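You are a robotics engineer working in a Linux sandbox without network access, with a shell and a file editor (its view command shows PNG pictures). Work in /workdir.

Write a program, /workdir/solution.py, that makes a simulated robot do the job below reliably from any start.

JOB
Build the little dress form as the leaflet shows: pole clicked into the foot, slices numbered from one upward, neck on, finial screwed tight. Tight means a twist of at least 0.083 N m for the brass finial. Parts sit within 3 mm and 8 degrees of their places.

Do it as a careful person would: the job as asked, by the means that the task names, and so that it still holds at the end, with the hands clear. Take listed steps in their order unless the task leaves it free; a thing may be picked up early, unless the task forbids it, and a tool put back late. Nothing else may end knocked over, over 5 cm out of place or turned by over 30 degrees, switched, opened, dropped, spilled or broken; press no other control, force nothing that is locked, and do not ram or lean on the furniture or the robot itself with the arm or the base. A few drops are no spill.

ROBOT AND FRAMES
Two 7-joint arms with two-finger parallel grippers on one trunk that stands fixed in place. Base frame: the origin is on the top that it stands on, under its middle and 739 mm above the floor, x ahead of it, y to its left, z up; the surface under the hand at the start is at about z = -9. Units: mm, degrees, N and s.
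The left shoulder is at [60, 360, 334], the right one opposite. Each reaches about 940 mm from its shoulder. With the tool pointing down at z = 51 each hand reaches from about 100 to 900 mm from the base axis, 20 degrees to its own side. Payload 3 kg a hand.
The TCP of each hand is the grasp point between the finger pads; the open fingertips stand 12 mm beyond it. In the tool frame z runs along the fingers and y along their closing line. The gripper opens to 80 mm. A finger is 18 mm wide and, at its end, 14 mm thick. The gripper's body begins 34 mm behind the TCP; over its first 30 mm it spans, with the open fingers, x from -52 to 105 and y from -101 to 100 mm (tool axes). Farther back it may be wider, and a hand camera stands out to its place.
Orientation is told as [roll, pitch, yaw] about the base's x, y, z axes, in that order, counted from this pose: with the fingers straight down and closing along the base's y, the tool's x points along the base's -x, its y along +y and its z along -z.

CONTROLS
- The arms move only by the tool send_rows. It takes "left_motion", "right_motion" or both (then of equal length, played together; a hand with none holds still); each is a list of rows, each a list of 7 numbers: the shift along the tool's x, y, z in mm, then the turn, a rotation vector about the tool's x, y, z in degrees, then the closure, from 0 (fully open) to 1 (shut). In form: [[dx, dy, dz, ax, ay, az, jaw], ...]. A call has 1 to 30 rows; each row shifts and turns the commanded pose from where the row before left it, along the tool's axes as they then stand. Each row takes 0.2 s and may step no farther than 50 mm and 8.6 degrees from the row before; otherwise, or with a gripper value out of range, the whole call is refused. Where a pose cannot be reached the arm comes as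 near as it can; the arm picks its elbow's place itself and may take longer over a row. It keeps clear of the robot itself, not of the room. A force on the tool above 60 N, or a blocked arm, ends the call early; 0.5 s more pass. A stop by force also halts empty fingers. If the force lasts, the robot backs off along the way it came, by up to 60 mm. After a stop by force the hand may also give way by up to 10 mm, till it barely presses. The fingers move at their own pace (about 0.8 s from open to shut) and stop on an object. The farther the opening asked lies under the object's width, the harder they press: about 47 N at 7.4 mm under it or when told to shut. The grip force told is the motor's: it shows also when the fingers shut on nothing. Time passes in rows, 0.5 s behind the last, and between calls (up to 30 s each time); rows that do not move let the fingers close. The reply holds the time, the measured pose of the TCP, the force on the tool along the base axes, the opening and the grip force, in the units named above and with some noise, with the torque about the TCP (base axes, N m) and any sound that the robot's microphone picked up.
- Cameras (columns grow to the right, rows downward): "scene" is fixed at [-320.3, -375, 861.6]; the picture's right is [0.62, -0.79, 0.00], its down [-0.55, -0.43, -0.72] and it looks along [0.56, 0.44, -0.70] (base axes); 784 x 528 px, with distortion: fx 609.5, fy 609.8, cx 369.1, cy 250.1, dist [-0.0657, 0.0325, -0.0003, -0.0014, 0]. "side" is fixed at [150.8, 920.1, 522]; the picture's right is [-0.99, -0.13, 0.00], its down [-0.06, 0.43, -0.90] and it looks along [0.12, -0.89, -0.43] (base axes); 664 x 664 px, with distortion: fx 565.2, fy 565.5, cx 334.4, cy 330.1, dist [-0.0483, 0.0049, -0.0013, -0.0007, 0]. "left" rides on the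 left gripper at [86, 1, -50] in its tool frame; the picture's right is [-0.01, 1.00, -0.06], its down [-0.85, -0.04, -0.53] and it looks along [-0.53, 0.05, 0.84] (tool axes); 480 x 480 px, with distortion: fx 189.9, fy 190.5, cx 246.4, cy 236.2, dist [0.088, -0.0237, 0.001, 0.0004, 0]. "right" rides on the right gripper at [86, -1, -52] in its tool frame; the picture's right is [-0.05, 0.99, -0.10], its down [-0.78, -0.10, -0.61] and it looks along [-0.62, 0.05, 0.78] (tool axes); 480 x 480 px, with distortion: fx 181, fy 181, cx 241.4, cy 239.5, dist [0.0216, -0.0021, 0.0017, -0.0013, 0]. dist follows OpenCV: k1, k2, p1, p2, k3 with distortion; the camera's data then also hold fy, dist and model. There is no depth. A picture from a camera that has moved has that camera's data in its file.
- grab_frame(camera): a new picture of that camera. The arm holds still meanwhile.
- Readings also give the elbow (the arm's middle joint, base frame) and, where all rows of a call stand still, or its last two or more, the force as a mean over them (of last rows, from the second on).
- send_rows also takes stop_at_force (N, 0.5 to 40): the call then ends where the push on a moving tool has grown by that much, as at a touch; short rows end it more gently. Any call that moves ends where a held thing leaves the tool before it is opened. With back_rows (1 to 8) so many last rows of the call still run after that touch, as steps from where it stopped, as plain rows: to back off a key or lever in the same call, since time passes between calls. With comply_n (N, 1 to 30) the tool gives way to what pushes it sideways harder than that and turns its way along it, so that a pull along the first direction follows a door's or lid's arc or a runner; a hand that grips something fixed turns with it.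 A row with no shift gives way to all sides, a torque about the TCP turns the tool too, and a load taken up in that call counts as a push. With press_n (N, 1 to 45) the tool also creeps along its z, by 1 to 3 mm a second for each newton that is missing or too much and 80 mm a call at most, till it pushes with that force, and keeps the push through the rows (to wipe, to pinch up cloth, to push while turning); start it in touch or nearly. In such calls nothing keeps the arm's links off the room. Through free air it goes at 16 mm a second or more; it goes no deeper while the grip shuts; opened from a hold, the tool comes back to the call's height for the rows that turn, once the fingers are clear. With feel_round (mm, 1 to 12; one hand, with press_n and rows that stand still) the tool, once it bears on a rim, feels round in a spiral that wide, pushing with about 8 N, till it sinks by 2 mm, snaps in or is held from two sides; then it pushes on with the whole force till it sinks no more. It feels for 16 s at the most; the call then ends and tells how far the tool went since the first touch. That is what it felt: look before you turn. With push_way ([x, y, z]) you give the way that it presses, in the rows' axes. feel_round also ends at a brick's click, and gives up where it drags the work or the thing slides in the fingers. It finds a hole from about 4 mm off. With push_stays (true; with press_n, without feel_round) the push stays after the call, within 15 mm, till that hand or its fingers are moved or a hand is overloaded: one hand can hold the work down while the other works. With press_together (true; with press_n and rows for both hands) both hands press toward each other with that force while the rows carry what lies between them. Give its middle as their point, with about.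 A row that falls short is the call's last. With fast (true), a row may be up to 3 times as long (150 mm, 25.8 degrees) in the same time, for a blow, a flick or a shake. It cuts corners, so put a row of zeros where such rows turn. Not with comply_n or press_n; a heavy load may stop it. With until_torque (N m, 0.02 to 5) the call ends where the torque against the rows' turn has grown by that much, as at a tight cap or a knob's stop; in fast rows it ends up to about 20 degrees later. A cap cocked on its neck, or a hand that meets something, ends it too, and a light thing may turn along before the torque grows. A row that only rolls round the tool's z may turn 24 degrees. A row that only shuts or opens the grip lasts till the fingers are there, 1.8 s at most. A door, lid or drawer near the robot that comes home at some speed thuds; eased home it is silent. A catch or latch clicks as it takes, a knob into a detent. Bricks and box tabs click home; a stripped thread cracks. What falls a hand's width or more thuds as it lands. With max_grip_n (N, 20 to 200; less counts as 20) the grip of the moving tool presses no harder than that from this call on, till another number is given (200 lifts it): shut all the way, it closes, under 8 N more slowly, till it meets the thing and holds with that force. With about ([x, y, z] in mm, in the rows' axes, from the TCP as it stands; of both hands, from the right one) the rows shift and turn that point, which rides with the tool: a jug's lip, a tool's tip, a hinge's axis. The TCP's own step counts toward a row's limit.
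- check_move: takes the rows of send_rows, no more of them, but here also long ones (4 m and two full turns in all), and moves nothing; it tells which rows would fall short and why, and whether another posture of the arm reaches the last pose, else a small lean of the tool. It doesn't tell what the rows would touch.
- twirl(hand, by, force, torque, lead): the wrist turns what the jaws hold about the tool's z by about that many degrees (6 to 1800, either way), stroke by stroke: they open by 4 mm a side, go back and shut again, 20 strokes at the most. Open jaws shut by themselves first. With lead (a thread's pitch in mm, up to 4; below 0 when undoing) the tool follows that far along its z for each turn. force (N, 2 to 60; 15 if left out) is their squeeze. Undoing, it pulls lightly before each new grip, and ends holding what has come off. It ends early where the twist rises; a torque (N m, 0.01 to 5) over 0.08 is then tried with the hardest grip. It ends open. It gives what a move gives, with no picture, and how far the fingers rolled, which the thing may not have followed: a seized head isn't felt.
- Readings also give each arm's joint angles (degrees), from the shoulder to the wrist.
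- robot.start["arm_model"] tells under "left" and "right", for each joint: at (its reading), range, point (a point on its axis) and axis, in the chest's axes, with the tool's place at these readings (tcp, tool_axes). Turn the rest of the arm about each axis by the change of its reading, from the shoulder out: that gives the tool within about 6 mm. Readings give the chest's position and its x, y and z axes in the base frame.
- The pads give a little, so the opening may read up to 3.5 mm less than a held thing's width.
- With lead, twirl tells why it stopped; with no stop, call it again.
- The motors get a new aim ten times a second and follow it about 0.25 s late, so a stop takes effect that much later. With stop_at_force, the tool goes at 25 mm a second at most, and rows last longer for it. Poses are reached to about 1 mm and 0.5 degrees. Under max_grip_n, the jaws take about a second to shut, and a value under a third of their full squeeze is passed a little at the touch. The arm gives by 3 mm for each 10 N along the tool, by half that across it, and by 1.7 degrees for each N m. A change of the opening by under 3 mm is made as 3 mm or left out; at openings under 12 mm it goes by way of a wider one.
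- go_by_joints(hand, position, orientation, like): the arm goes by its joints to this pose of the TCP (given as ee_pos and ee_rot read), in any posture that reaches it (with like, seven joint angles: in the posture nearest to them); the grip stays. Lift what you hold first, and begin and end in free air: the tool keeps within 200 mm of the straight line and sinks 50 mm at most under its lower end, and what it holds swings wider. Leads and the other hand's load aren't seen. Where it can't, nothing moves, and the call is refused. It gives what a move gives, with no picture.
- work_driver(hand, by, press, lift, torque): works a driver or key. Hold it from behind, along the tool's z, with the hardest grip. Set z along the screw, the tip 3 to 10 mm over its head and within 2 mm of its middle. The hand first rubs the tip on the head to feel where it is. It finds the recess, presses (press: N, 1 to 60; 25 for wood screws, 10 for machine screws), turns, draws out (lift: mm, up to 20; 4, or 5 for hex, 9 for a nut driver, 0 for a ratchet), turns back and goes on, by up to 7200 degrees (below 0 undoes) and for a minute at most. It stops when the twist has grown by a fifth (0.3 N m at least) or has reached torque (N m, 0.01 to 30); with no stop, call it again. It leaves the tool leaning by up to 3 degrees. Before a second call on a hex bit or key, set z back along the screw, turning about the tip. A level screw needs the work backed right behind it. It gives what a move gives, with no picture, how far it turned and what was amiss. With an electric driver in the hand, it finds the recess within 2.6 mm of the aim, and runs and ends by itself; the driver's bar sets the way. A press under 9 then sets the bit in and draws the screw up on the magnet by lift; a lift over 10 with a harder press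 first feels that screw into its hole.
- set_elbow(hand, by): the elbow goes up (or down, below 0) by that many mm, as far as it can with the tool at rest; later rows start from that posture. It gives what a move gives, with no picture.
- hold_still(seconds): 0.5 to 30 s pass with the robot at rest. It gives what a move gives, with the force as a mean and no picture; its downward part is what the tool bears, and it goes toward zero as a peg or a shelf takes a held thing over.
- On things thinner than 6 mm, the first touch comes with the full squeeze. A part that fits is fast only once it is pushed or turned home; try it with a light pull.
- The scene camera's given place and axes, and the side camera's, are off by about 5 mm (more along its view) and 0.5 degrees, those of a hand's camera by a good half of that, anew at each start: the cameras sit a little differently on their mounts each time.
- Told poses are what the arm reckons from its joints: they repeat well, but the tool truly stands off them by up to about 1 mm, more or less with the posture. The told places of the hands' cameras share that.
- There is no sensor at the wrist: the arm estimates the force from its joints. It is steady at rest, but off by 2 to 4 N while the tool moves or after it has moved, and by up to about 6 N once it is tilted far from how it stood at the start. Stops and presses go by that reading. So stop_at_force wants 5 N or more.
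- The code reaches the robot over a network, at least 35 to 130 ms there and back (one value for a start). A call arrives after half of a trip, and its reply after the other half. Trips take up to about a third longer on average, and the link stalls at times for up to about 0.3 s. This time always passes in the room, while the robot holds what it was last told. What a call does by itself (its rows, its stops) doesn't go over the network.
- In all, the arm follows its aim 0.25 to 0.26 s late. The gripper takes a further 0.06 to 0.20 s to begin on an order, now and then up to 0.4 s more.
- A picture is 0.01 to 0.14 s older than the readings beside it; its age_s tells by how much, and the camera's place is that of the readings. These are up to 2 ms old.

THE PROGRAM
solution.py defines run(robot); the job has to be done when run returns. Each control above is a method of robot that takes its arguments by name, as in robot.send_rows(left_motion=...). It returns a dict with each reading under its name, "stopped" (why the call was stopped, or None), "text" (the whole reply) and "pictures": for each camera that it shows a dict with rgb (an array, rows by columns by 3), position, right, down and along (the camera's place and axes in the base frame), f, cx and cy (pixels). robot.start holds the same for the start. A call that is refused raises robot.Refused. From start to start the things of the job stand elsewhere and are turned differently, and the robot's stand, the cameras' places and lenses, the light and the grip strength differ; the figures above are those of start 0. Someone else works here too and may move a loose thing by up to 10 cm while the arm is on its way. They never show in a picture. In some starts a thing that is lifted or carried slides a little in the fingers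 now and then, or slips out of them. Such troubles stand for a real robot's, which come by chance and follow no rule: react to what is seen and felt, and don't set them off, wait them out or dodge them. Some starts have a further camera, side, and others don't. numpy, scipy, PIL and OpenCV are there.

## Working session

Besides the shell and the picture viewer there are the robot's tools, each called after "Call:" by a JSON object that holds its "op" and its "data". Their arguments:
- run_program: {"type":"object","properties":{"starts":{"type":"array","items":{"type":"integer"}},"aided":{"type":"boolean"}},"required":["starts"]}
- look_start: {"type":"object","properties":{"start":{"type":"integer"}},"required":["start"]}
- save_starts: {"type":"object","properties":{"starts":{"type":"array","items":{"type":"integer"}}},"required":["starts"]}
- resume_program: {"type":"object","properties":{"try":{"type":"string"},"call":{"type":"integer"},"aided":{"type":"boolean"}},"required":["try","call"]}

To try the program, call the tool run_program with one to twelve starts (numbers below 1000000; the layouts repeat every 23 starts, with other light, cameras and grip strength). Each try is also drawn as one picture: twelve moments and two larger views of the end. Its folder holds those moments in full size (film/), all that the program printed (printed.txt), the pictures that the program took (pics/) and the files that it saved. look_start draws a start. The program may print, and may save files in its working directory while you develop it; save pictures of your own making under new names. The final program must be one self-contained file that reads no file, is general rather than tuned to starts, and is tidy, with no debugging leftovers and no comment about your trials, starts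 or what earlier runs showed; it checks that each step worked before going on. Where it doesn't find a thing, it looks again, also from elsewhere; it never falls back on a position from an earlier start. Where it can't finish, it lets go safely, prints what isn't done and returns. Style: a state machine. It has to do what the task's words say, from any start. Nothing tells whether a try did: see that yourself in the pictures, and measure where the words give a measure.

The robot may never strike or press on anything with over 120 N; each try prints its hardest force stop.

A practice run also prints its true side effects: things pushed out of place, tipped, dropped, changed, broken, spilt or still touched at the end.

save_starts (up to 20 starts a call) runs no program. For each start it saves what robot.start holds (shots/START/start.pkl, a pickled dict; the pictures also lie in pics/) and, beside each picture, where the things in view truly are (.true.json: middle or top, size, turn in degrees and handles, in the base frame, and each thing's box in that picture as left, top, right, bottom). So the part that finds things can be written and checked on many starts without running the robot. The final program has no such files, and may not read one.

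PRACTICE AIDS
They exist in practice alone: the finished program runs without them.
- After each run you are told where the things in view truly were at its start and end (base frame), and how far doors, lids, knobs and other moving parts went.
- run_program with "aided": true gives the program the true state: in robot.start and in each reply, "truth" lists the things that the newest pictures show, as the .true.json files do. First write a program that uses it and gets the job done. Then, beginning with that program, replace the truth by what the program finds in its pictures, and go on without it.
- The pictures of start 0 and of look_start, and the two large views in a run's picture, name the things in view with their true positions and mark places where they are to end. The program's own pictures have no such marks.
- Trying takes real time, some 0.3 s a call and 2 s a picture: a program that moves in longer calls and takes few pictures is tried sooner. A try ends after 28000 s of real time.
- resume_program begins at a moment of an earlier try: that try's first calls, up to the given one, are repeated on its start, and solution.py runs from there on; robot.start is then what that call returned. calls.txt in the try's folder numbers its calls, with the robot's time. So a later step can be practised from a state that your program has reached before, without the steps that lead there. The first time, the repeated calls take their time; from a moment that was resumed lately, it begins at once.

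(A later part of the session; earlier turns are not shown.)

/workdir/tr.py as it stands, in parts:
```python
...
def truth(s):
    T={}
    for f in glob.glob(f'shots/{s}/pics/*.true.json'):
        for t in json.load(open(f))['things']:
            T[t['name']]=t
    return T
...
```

Call:
{"op": "run_program", "data": {"starts": [37], "aided": true}}

```text
start 37: the program ran to its end; ended at 18 s after 6 calls; force stops 0; side effects: none; picture: runs/012_start37/film.png
truly, at the start (base frame, mm): iron foot middle [357.0, 131.0, 33.0], turned -100.0 degrees; number one slice middle [368.0, 24.0, 13.0], turned -18.0 degrees; number two slice middle [242.0, 251.0, 13.0], turned -130.0 degrees; number three slice middle [227.0, 91.0, 13.0], turned 35.0 degrees; number four slice middle [493.0, 450.0, 13.0], turned -113.0 degrees; number five slice middle [453.0, 242.0, 13.0], turned -166.0 degrees; number six slice middle [297.0, -136.0, 13.0], turned -100.0 degrees; number seven slice middle [377.0, 251.0, 13.0], turned 83.0 degrees; number eight slice middle [461.0, -114.0, 13.0], turned 161.0 degrees; wooden neck middle [456.0, 375.0, 14.0], turned 29.0 degrees; flat pole middle [446.0, 19.0, 95.0], turned 87.0 degrees; brass finial middle [266.0, 409.0, 20.0], turned 8.0 degrees; leaflet middle [624.0, 117.0, 132.0], turned -93.0 degrees; orange t-shirt middle [351.0, 651.0, 30.0], its own corners (two of the hem, then the upper outer ends) [[363.0, 616.0, 6.0], [367.0, 643.0, 1.0], [439.0, 704.0, 1.0], [248.0, 628.0, 1.0]], the middle of its top edge [335.0, 695.0, 1.0], 21% lying open; blue work board middle [359.0, 129.0, 14.0], turned -93.0 degrees
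truly, at the end (base frame, mm): iron foot middle [357.0, 131.0, 33.0], turned -100.0 degrees; number one slice middle [368.0, 24.0, 13.0], turned -18.0 degrees; number two slice middle [242.0, 251.0, 13.0], turned -130.0 degrees; number three slice middle [227.0, 91.0, 13.0], turned 35.0 degrees; number four slice middle [493.0, 450.0, 13.0], turned -113.0 degrees; number five slice middle [453.0, 242.0, 13.0], turned -166.0 degrees; number six slice middle [297.0, -136.0, 13.0], turned -100.0 degrees; number seven slice middle [377.0, 251.0, 13.0], turned 83.0 degrees; number eight slice middle [461.0, -114.0, 13.0], turned 161.0 degrees; wooden neck middle [456.0, 375.0, 14.0], turned 29.0 degrees; flat pole middle [446.0, 19.0, 95.0], turned 87.0 degrees; brass finial middle [266.0, 409.0, 20.0], turned 8.0 degrees; orange t-shirt middle [351.0, 651.0, 30.0], its own corners (two of the hem, then the upper outer ends) [[363.0, 616.0, 6.0], [367.0, 643.0, 1.0], [439.0, 704.0, 1.0], [248.0, 628.0, 1.0]], the middle of its top edge [335.0, 695.0, 1.0], 21% lying open
go right [618.9 -35.7 380. ] -> [619.2, -35.5, 380.2] [0.0, -0.1, 0.0] F [-0.8, 0.1, -1.5] w 80.1 t 1.0 None []
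go right [ 380. -400.  400.] -> [420.4, -337.1, 393.7] [0.0, 0.0, 0.0] F [-0.6, -0.2, -0.8] w 80.1 t 4.3 stopped in row 10 (right hand): the arm was blocked (forearm on something outside); the commanded pose is now the measured one []
[11.0, -36.0, -6.2, 143.4, -3.8, 72.4, 7.2] [-54.9, -392.1, 637.9] ['the right forearm leant on something, up to 80 N', 'hardest press of base, trunk or arm so far: 41 N', 'stops so far: 1', 'stopped in row 10 (right hand): the arm was blocked (forearm on something outside); the commanded pose is now the measured one']
go right [ 560. -120.  380.] -> [560.4, -119.6, 379.9] [-0.1, 0.0, 0.0] F [-0.6, -0.2, -0.1] w 80.1 t 6.7 None []
go right [ 380. -400.  400.] -> [379.5, -400.3, 400.4] [0.1, -0.1, 0.0] F [0.7, 0.2, -1.7] w 80.1 t 10.7 None []
[6.8, -44.7, -11.1, 147.5, -7.9, 76.6, 0.7] [-102.1, -394.9, 616.0] ['hardest press of base, trunk or arm so far: 41 N', 'stops so far: 1']
go right [618.9 -35.7 380. ] -> [619.8, -35.1, 380.6] [-0.1, 0.1, 0.0] F [-0.5, 1.0, -0.7] w 80.1 t 15.6 None []
go right [ 380. -200.  400.] -> [381.0, -199.9, 401.0] [0.0, 0.0, 0.0] F [-1.0, 0.7, -1.4] w 80.1 t 18.4 None []
[20.9, -36.5, 4.6, 142.8, 2.9, 73.6, 23.8] [-55.9, -396.9, 636.9] ['hardest press of base, trunk or arm so far: 41 N', 'stops so far: 1']
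```

```bash
cd /workdir
cat > dev/data.py <<'E'
import pickle,glob,numpy as np
NAMES=['one','two','three','four','five','six','seven','eight']
def surveys():
    out={}
    for f in sorted(glob.glob('/workdir/runs/01[01]_*/survey.pkl')):
        out[int(f.split('start')[1].split('/')[0])]=f
    return out
def load(s):
    d=pickle.load(open(surveys()[s],'rb'))
    T={}
    for v in d['views']+[d['start']]:
        for t in v['truth']: T[key(t['name'])]=t
    d['T']=T
    return d
def key(n):
    for i,k in enumerate(NAMES):
        if n==f'number {k} slice': return i+1
    return n.split()[-1]
E
cat > dev/v0.py <<'E'
import sys; sys.path.insert(0,'dev')
from data import *
import cv2
def proj(c,X):
    Y=(X-c['position'])@np.array([c['right'],c['down'],c['along']]).T
    z=np.maximum(Y[...,2],1); x=Y[...,0]/z; y=Y[...,1]/z; r=x*x+y*y; k1,k2,p1,p2,k3=c['dist']
    g=1+r*(k1+r*(k2+r*k3))
    return np.stack([c['f']*(x*g+2*p1*x*y+p2*(r+2*x*x))+c['cx'],c['fy']*(y*g+p1*(r+2*y*y)+2*p2*x*y)+c['cy']],-1),(Y[...,2]>1)&(r<3.6)
rows=[]
for s in (0,6,24,35,41,43):
    d=load(s); row=[]
    for k in list(range(1,9))+['neck','finial']:
        t=d['T'][k]; c0=np.array(t['centre'])+[0,0,t['size'][2]/2*(k!='finial')]; a=np.radians(t['yaw'])
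        sc=d['T']['pole']['size'][2]/170
        u,v=np.meshgrid(np.arange(-50,50,.625)*sc,np.arange(35,-35,-.625)*sc)
        X=c0+u[...,None]*[np.cos(a),np.sin(a),0]+v[...,None]*[-np.sin(a),np.cos(a),0]
        best=None
        for V in d['views']:
            c=list(V['pictures'].values())[0]; p,ok=proj(c,X)
            if not ok.all() or p.min()<0 or p.max()>479 or p[...,1].max()>290: continue
            ar=cv2.contourArea(p[[0,0,-1,-1],[0,-1,-1,0]].astype('f4'))
            if best is None or ar>best[0]: best=(ar,cv2.remap(c['rgb'],p.astype('f4'),None,cv2.INTER_CUBIC))
        row.append(best[1] if best else np.zeros((112,160,3),'u1'))
    rows.append(np.hstack(row))
cv2.imwrite('pics/a.png',np.vstack(rows)[...,::-1])
E
python3 dev/v0.py
```

```text
(no output)
```

View /workdir/pics/a.png

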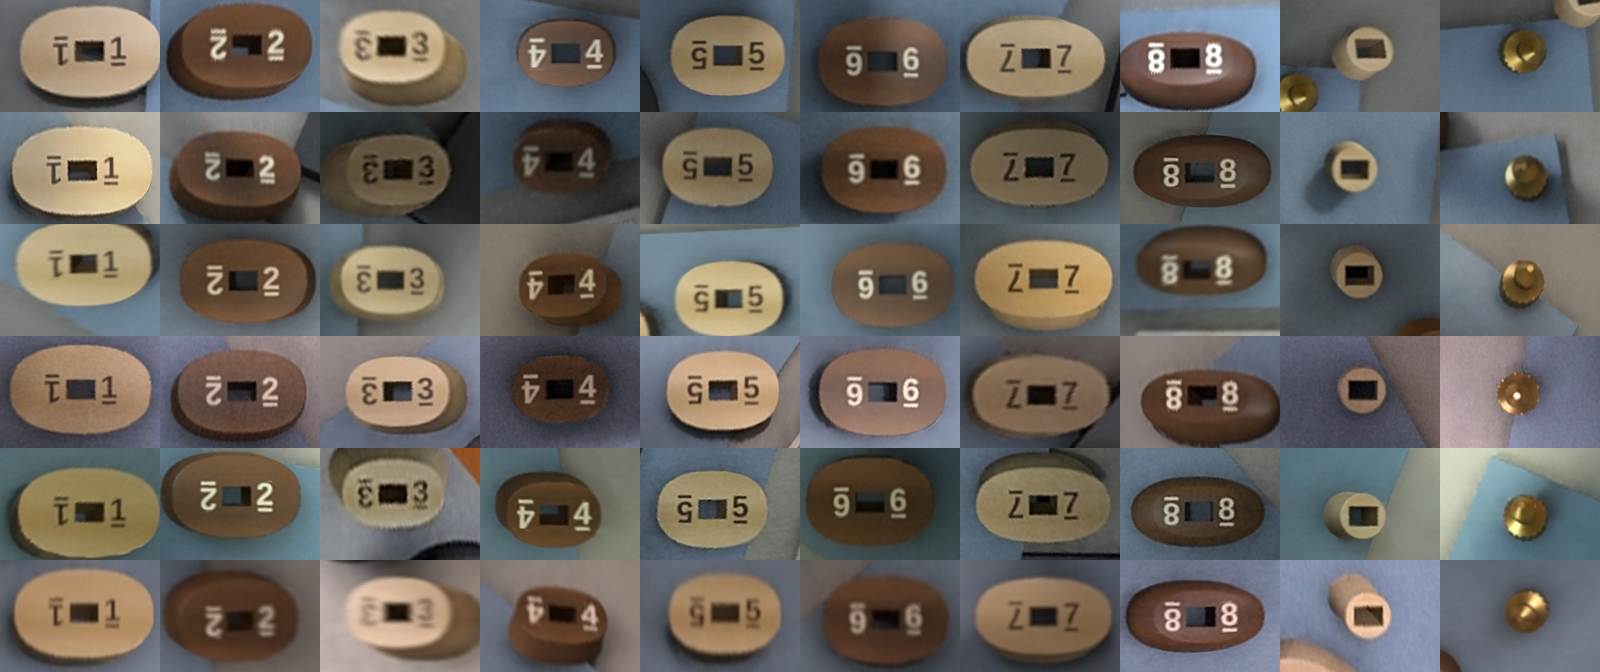

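```bash
cd /workdir; ls; ls dev runs; cat dev/base.py; cat dev/data.py; cat dev/v0.py; nproc; free -g; python3 -c "import cv2,scipy,numpy,sys;print(cv2.__version__,scipy.__version__,numpy.__version__,sys.version)"
```

```text
dev
pics
runs
shots
solution.py
start0
tr.py
dev:
base.py
data.py
sheet.py
survey_collect.py
v0.py
w.py

runs:
003_start0
004_start0
005_start0
006_start0
007_start0
008_start0
009_start0
010_start0
010_start3
010_start6
011_start24
011_start25
011_start27
011_start28
011_start31
011_start32
011_start35
011_start36
011_start37
011_start40
011_start41
011_start43
012_start37
import numpy as np, cv2, pickle, time
from scipy.spatial.transform import Rotation as Rot
R0=np.diag([-1.,1,-1])
def rpy(r,p,y): return Rot.from_euler('xyz',[r,p,y],degrees=True).as_matrix()@R0
class Arm:
    def __init__(s,robot,side):
        s.r=robot; s.side=side; s.last=robot.start; s.jaw=0.; s.sync()
    def meas(s): return np.array(s.last[s.side+'_ee_pos'],float), rpy(*s.last[s.side+'_ee_rot'])
    def sync(s): s.p,s.R=s.meas()
    def rows(s,p,R,jaw,step=40,turn=8):
        rv=Rot.from_matrix(s.R.T@R).as_rotvec(degrees=True)
        n=max(1,int(np.ceil(max(np.linalg.norm(p-s.p)/step,np.linalg.norm(rv)/turn))))
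        out=[];Rc=s.R
        for i in range(n):
            out.append([*(Rc.T@(p-s.p)/n),*(rv/n),jaw]); Rc=Rc@Rot.from_rotvec(rv/n,degrees=True).as_matrix()
        return [[float(v) for v in r] for r in out]
    def go(s,p,R=None,jaw=None,step=40,**kw):
        p=np.array(p,float); R=s.R if R is None else R
        if jaw is not None: s.jaw=jaw
        rows=s.rows(p,R,s.jaw,step)
        for i in range(0,len(rows),30):
            s.last=s.r.send_rows(**{s.side+'_motion':rows[i:i+30]},**kw)
        s.p,s.R=p,R
        L=s.last
        print('go',s.side,p.round(1),'->',L[s.side+'_ee_pos'],L[s.side+'_ee_rot'],'F',L[s.side+'_wrist_force'],'w',L[s.side+'_width'],'t',L['clock'],L['stopped'],list(L.get('pictures',{})))
        if L['stopped']: s.sync()
        return L
    def shot(s,name=None,cam=None):
        r=s.r.grab_frame(camera=cam or s.side)
        if name: pickle.dump(r,open(name+'.pkl','wb'))
        return r
def extra(L):
    return [l for l in L['text'].split('\n') if not any(l.startswith(k) for k in ('left_','right_','chest','clock','left joints','right joints','truth'))]
def raw(A,rows,**kw):
    A.last=L=A.r.send_rows(**{A.side+'_motion':rows},**kw)
    print('raw',kw,'->',L[A.side+'_ee_pos'],L[A.side+'_ee_rot'],'F',L[A.side+'_wrist_force'],'T',L[A.side+'_wrist_torque'],'w',L[A.side+'_width'],L[A.side+'_finger_force'],'t',L['clock'],L['stopped'],extra(L))
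    return L
def fine(A,p,R=None,n=2):
    p=np.array(p,float); R=A.R if R is None else R
    A.go(p,R)
    for i in range(n):
        q,Q=A.meas()
        A.go(A.p+p-q,R@Q.T@A.R)
def tru(L,name):
    return [t for t in L['truth'] if name in t['name']]
import pickle,glob,numpy as np
NAMES=['one','two','three','four','five','six','seven','eight']
def surveys():
    out={}
    for f in sorted(glob.glob('/workdir/runs/01[01]_*/survey.pkl')):
        out[int(f.split('start')[1].split('/')[0])]=f
    return out
def load(s):
    d=pickle.load(open(surveys()[s],'rb'))
    T={}
    for v in d['views']+[d['start']]:
        for t in v['truth']: T[key(t['name'])]=t
    d['T']=T
    return d
def key(n):
    for i,k in enumerate(NAMES):
        if n==f'number {k} slice': return i+1
    return n.split()[-1]
import sys; sys.path.insert(0,'dev')
from data import *
import cv2
def proj(c,X):
    Y=(X-c['position'])@np.array([c['right'],c['down'],c['along']]).T
    z=np.maximum(Y[...,2],1); x=Y[...,0]/z; y=Y[...,1]/z; r=x*x+y*y; k1,k2,p1,p2,k3=c['dist']
    g=1+r*(k1+r*(k2+r*k3))
    return np.stack([c['f']*(x*g+2*p1*x*y+p2*(r+2*x*x))+c['cx'],c['fy']*(y*g+p1*(r+2*y*y)+2*p2*x*y)+c['cy']],-1),(Y[...,2]>1)&(r<3.6)
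rows=[]
for s in (0,6,24,35,41,43):
    d=load(s); row=[]
    for k in list(range(1,9))+['neck','finial']:
        t=d['T'][k]; c0=np.array(t['centre'])+[0,0,t['size'][2]/2*(k!='finial')]; a=np.radians(t['yaw'])
        sc=d['T']['pole']['size'][2]/170
        u,v=np.meshgrid(np.arange(-50,50,.625)*sc,np.arange(35,-35,-.625)*sc)
        X=c0+u[...,None]*[np.cos(a),np.sin(a),0]+v[...,None]*[-np.sin(a),np.cos(a),0]
        best=None
        for V in d['views']:
            c=list(V['pictures'].values())[0]; p,ok=proj(c,X)
            if not ok.all() or p.min()<0 or p.max()>479 or p[...,1].max()>290: continue
            ar=cv2.contourArea(p[[0,0,-1,-1],[0,-1,-1,0]].astype('f4'))
            if best is None or ar>best[0]: best=(ar,cv2.remap(c['rgb'],p.astype('f4'),None,cv2.INTER_CUBIC))
        row.append(best[1] if best else np.zeros((112,160,3),'u1'))
    rows.append(np.hstack(row))
cv2.imwrite('pics/a.png',np.vstack(rows)[...,::-1])
2
               total        used        free      shared  buff/cache   available
Mem:               3           0           3           0           0           3
Swap:              0           0           0
4.12.0 1.16.1 2.3.5 3.13.15 (main, Aug  5 2026, 12:25:43) [GCC 15.3.0]
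```

```bash
cd /workdir; cat dev/survey_collect.py; cat dev/sheet.py; cat tr.py; cat shots/0/pics/000_scene.true.json | head -c 5000
```

```text
import numpy as np, pickle, time
from scipy.spatial.transform import Rotation as Rot
R0=np.diag([-1.,1,-1])
def rpy(r,p,y): return Rot.from_euler('xyz',[r,p,y],degrees=True).as_matrix()@R0
def run(robot):
    log=[];views=[]
    cur={s:np.array([*robot.start[s+'_ee_pos'],robot.start[s+'_ee_rot'][2]]) for s in ('left','right')}
    def go(s,t):
        t=np.array(t,float); d=t-cur[s]
        n=max(1,int(np.ceil(max(np.linalg.norm(d[:3])/45,abs(d[3])/8.5))))
        rows=[[*map(float,rpy(0,0,cur[s][3]+d[3]*i/n).T@d[:3]/n),0,0,float(-d[3]/n),0] for i in range(n)]
        for i in range(0,n,30):
            L=robot.send_rows(**{s+'_motion':rows[i:i+30]})
        cur[s]=t
        log.append((s,t,L[s+'_ee_pos'],L[s+'_ee_rot'],L[s+'_joint angles'],L['stopped']))
        if L['stopped'] or np.linalg.norm(np.array(L[s+'_ee_pos'])-t[:3])>3: print('SHORT',log[-1])
    for s,k in (('left',1),('right',-1)):
        go(s,[*cur[s][:2],380,0]); go(s,[380,k*400,400,0])
    for s,k in (('right',-1),('left',1)):
        for x,y,yaw in [(345,330,90),(340,130,70),(300,80,0),(340,150,-90),(320,150,-180),(340,400,-90)]:
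            go(s,[x,k*y,235,k*yaw]); views.append(robot.grab_frame(camera=s))
        go(s,[380,k*400,400,0])
    pickle.dump(dict(start=robot.start,log=log,views=views),open('survey.pkl','wb'))
import sys,pickle,glob,os
from PIL import Image,ImageDraw
def load(f):
    if f.endswith('.pkl'):
        r=pickle.load(open(f,'rb')); return Image.fromarray(list(r['pictures'].values())[0]['rgb'])
    return Image.open(f).convert('RGB')
def sheet(files,out,cols=3,size=480,crop=None):
    rows=(len(files)+cols-1)//cols
    ims=[]
    for f in files:
        im=load(f)
        if crop: im=im.crop(crop)
        im=im.resize((size,int(size*im.height/im.width)),Image.LANCZOS)
        ImageDraw.Draw(im).text((3,3),os.path.basename(f),fill=(255,255,0)); ims.append(im)
    h=max(i.height for i in ims)
    W=Image.new('RGB',(cols*size,rows*h))
    for j,im in enumerate(ims): W.paste(im,((j%cols)*size,(j//cols)*h))
    W.save(out)
if __name__=='__main__':
    cols,size=int(sys.argv[1]),int(sys.argv[2]); crop=None; fs=sys.argv[3:]
    if ',' in fs[0]: crop=tuple(map(int,fs[0].split(','))); fs=fs[1:]
    sheet(fs,'/workdir/pics/a.png',cols,size,crop)
import json,glob,sys,pickle
def truth(s):
    T={}
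    for f in glob.glob(f'shots/{s}/pics/*.true.json'):
        for t in json.load(open(f))['things']:
            T[t['name']]=t
    return T
if __name__=='__main__':
  for s in range(23):
    T=truth(s)
    st=pickle.load(open(f'shots/{s}/start.pkl','rb'))
    print('==',s,list(st['pictures']),st['left_ee_pos'],st['right_ee_pos'],st['pictures']['scene']['position'],st['pictures'].get('side',{}).get('position'))
    for n in sorted(T):
        t=T[n]
        print('   ',n.ljust(20),t.get('centre'),t.get('size'),t.get('yaw'),t.get('tilt'),t.get('foot_top_z'))
{"time_s": 0.0, "things": [{"name": "iron foot", "centre": [291.0, -13.0, 24.0], "size": [103.0, 103.0, 54.0], "yaw": -95.0, "tilt": 0, "foot_top_z": [-3.0, 51.0], "box": [392, 291, 449, 341]}, {"name": "number one slice", "centre": [263.0, -360.0, 2.0], "size": [86.0, 54.0, 15.0], "yaw": 82.0, "tilt": 4, "foot_top_z": [-9.0, 13.0]}, {"name": "number two slice", "centre": [271.0, -119.0, 5.0], "size": [86.0, 54.0, 15.0], "yaw": -117.0, "tilt": 0, "foot_top_z": [-3.0, 12.0], "box": [444, 332, 484, 375]}, {"name": "number three slice", "centre": [125.0, 56.0, -1.0], "size": [79.0, 51.0, 15.0], "yaw": 97.0, "tilt": 0, "foot_top_z": [-9.0, 6.0], "box": [311, 342, 353, 373]}, {"name": "number four slice", "centre": [334.0, 298.0, 5.0], "size": [64.0, 43.0, 15.0], "yaw": -1.0, "tilt": 0, "foot_top_z": [-3.0, 12.0], "box": [296, 219, 323, 242]}, {"name": "number five slice", "centre": [387.0, 18.0, 5.0], "size": [69.0, 49.0, 15.0], "yaw": -6.0, "tilt": 0, "foot_top_z": [-3.0, 12.0], "box": [420, 263, 452, 290]}, {"name": "number six slice", "centre": [376.0, 141.0, 5.0], "size": [79.0, 54.0, 15.0], "yaw": 179.0, "tilt": 0, "foot_top_z": [-3.0, 12.0], "box": [365, 237, 398, 266]}, {"name": "number seven slice", "centre": [219.0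, 293.0, 5.0], "size": [84.0, 54.0, 15.0], "yaw": -166.0, "tilt": 0, "foot_top_z": [-3.0, 12.0], "box": [255, 246, 288, 279]}, {"name": "number eight slice", "centre": [153.0, -220.0, 5.0], "size": [86.0, 47.0, 15.0], "yaw": 77.0, "tilt": 0, "foot_top_z": [-3.0, 12.0], "box": [455, 413, 493, 460]}, {"name": "wooden neck", "centre": [485.0, 309.0, 3.0], "size": [29.0, 29.0, 17.0], "yaw": -7.0, "tilt": 14, "foot_top_z": [-9.0, 15.0], "box": [345, 186, 359, 199]}, {"name": "flat pole", "centre": [359.0, -116.0, 84.0], "size": [17.0, 11.0, 167.0], "yaw": 79.0, "tilt": 0, "foot_top_z": [1.0, 168.0], "box": [484, 255, 508, 319]}, {"name": "brass finial", "centre": [440.0, 288.0, 11.0], "size": [27.0, 25.0, 28.0], "yaw": -16.0, "tilt": 0, "foot_top_z": [-3.0, 25.0], "box": [339, 199, 352, 213]}, {"name": "leaflet", "centre": [557.0, -68.0, 124.0], "size": [420.0, 193.0, 265.0], "yaw": -102.0, "tilt": 0, "foot_top_z": [-9.0, 257.0], "box": [412, 123, 610, 326]}, {"name": "blue work board", "centre": [292.0, 2.0, 6.0], "size": [656.0, 272.0, 29.0], "yaw": -101.0, "tilt": 0, "foot_top_z": [-9.0, 20.0], "box": [253, 198, 539, 478]}, {"name": "orange t-shirt", "centre": [359.0, 520.0, 22.0], "corners": [[248.0, 490.0, -1.0], [370.0, 435.0, 31.0], [474.0, 570.0, -7.0], [327.0, 620.0, -8.0]], "top_z": 93.0, "own_corners": [[366.0, 484.0, -2.0], [374.0, 510.0, -7.0], [453.0, 560.0, -8.0], [254.0, 512.0, -7.0]], "lies_open": 0.21, "neck": [349.0, 566.0, -7.0], "box": [206, 149, 283, 223]}]}
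```

View /workdir/start0/pics/000_scene.png

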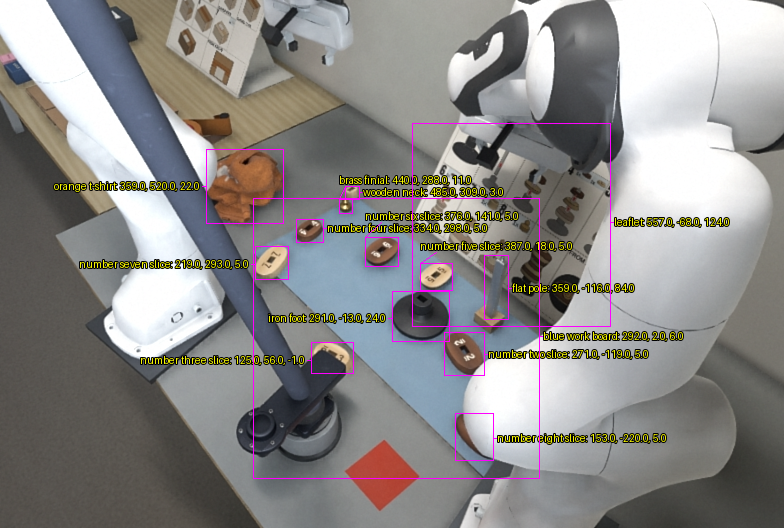

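```bash
cd /workdir; cat > dev/lay.py <<'E'
import sys; sys.path.insert(0,'.'); sys.path.insert(0,'dev')
from tr import truth
from data import key
import numpy as np, cv2
ims=[]
S=0.3
def P(x,y): return (int((650-y)*S),int((720-x)*S))
for s in range(23):
    T={key(n):t for n,t in truth(s).items()}
    im=np.full((int(820*S),int(1300*S),3),255,'u1')
    for k in ['board','leaflet','t-shirt','foot','pole','neck','finial',*range(1,9)]:
        if k not in T: continue
        t=T[k]
        if k=='t-shirt':
            cv2.polylines(im,[np.array([P(*c[:2]) for c in t['corners']])],True,(0,128,255)); continue
        a=np.radians(t['yaw']); R=np.array([[np.cos(a),-np.sin(a)],[np.sin(a),np.cos(a)]])
        if k in('board','leaflet','pole'): q=np.array([[1,1],[1,-1],[-1,-1],[-1,1]])
        else: th=np.linspace(0,6.283,24); q=np.c_[np.cos(th),np.sin(th)]
        q=(q*np.array(t['size'][:2])/2)@R.T+t['centre'][:2]
        col={'board':(255,150,0),'pole':(0,0,255),'foot':(0,0,0),'leaflet':(0,150,0)}.get(k,(200,0,200) if t['tilt']>1 else (40,80,140))
        cv2.polylines(im,[np.array([P(*c) for c in q])],True,col,2 if k=='pole' else 1)
        if isinstance(k,int): cv2.putText(im,str(k),tuple(np.array(P(*t['centre'][:2]))+[-3,4]),0,.33,(0,0,0))
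    for y in(360,-360): cv2.circle(im,P(60,y),int(80*S),(128,128,128)); cv2.circle(im,P(60,y),int(275*S),(210,210,210))
    cv2.circle(im,P(0,0),int(50*S),(128,128,128))
    cv2.putText(im,str(s),(3,14),0,.5,(0,0,0)); im[-1]=0; im[:,-1]=0
    ims.append(im)
ims.append(ims[0]*0)
cv2.imwrite('pics/lay.png',np.vstack([np.hstack(ims[i:i+4]) for i in range(0,24,4)]))
E
python3 dev/lay.py
cat > dev/sv.py <<'E'
import sys; sys.path.insert(0,'dev')
from data import *
import cv2
d=load(int(sys.argv[1]))
ims=[cv2.resize(list(v['pictures'].values())[0]['rgb'],(380,380),interpolation=cv2.INTER_AREA) for v in d['views']]
cv2.imwrite('pics/a.png',np.vstack([np.hstack(ims[i:i+4]) for i in range(0,12,4)])[...,::-1])
E
python3 dev/sv.py 35
```

```text
(no output)
```

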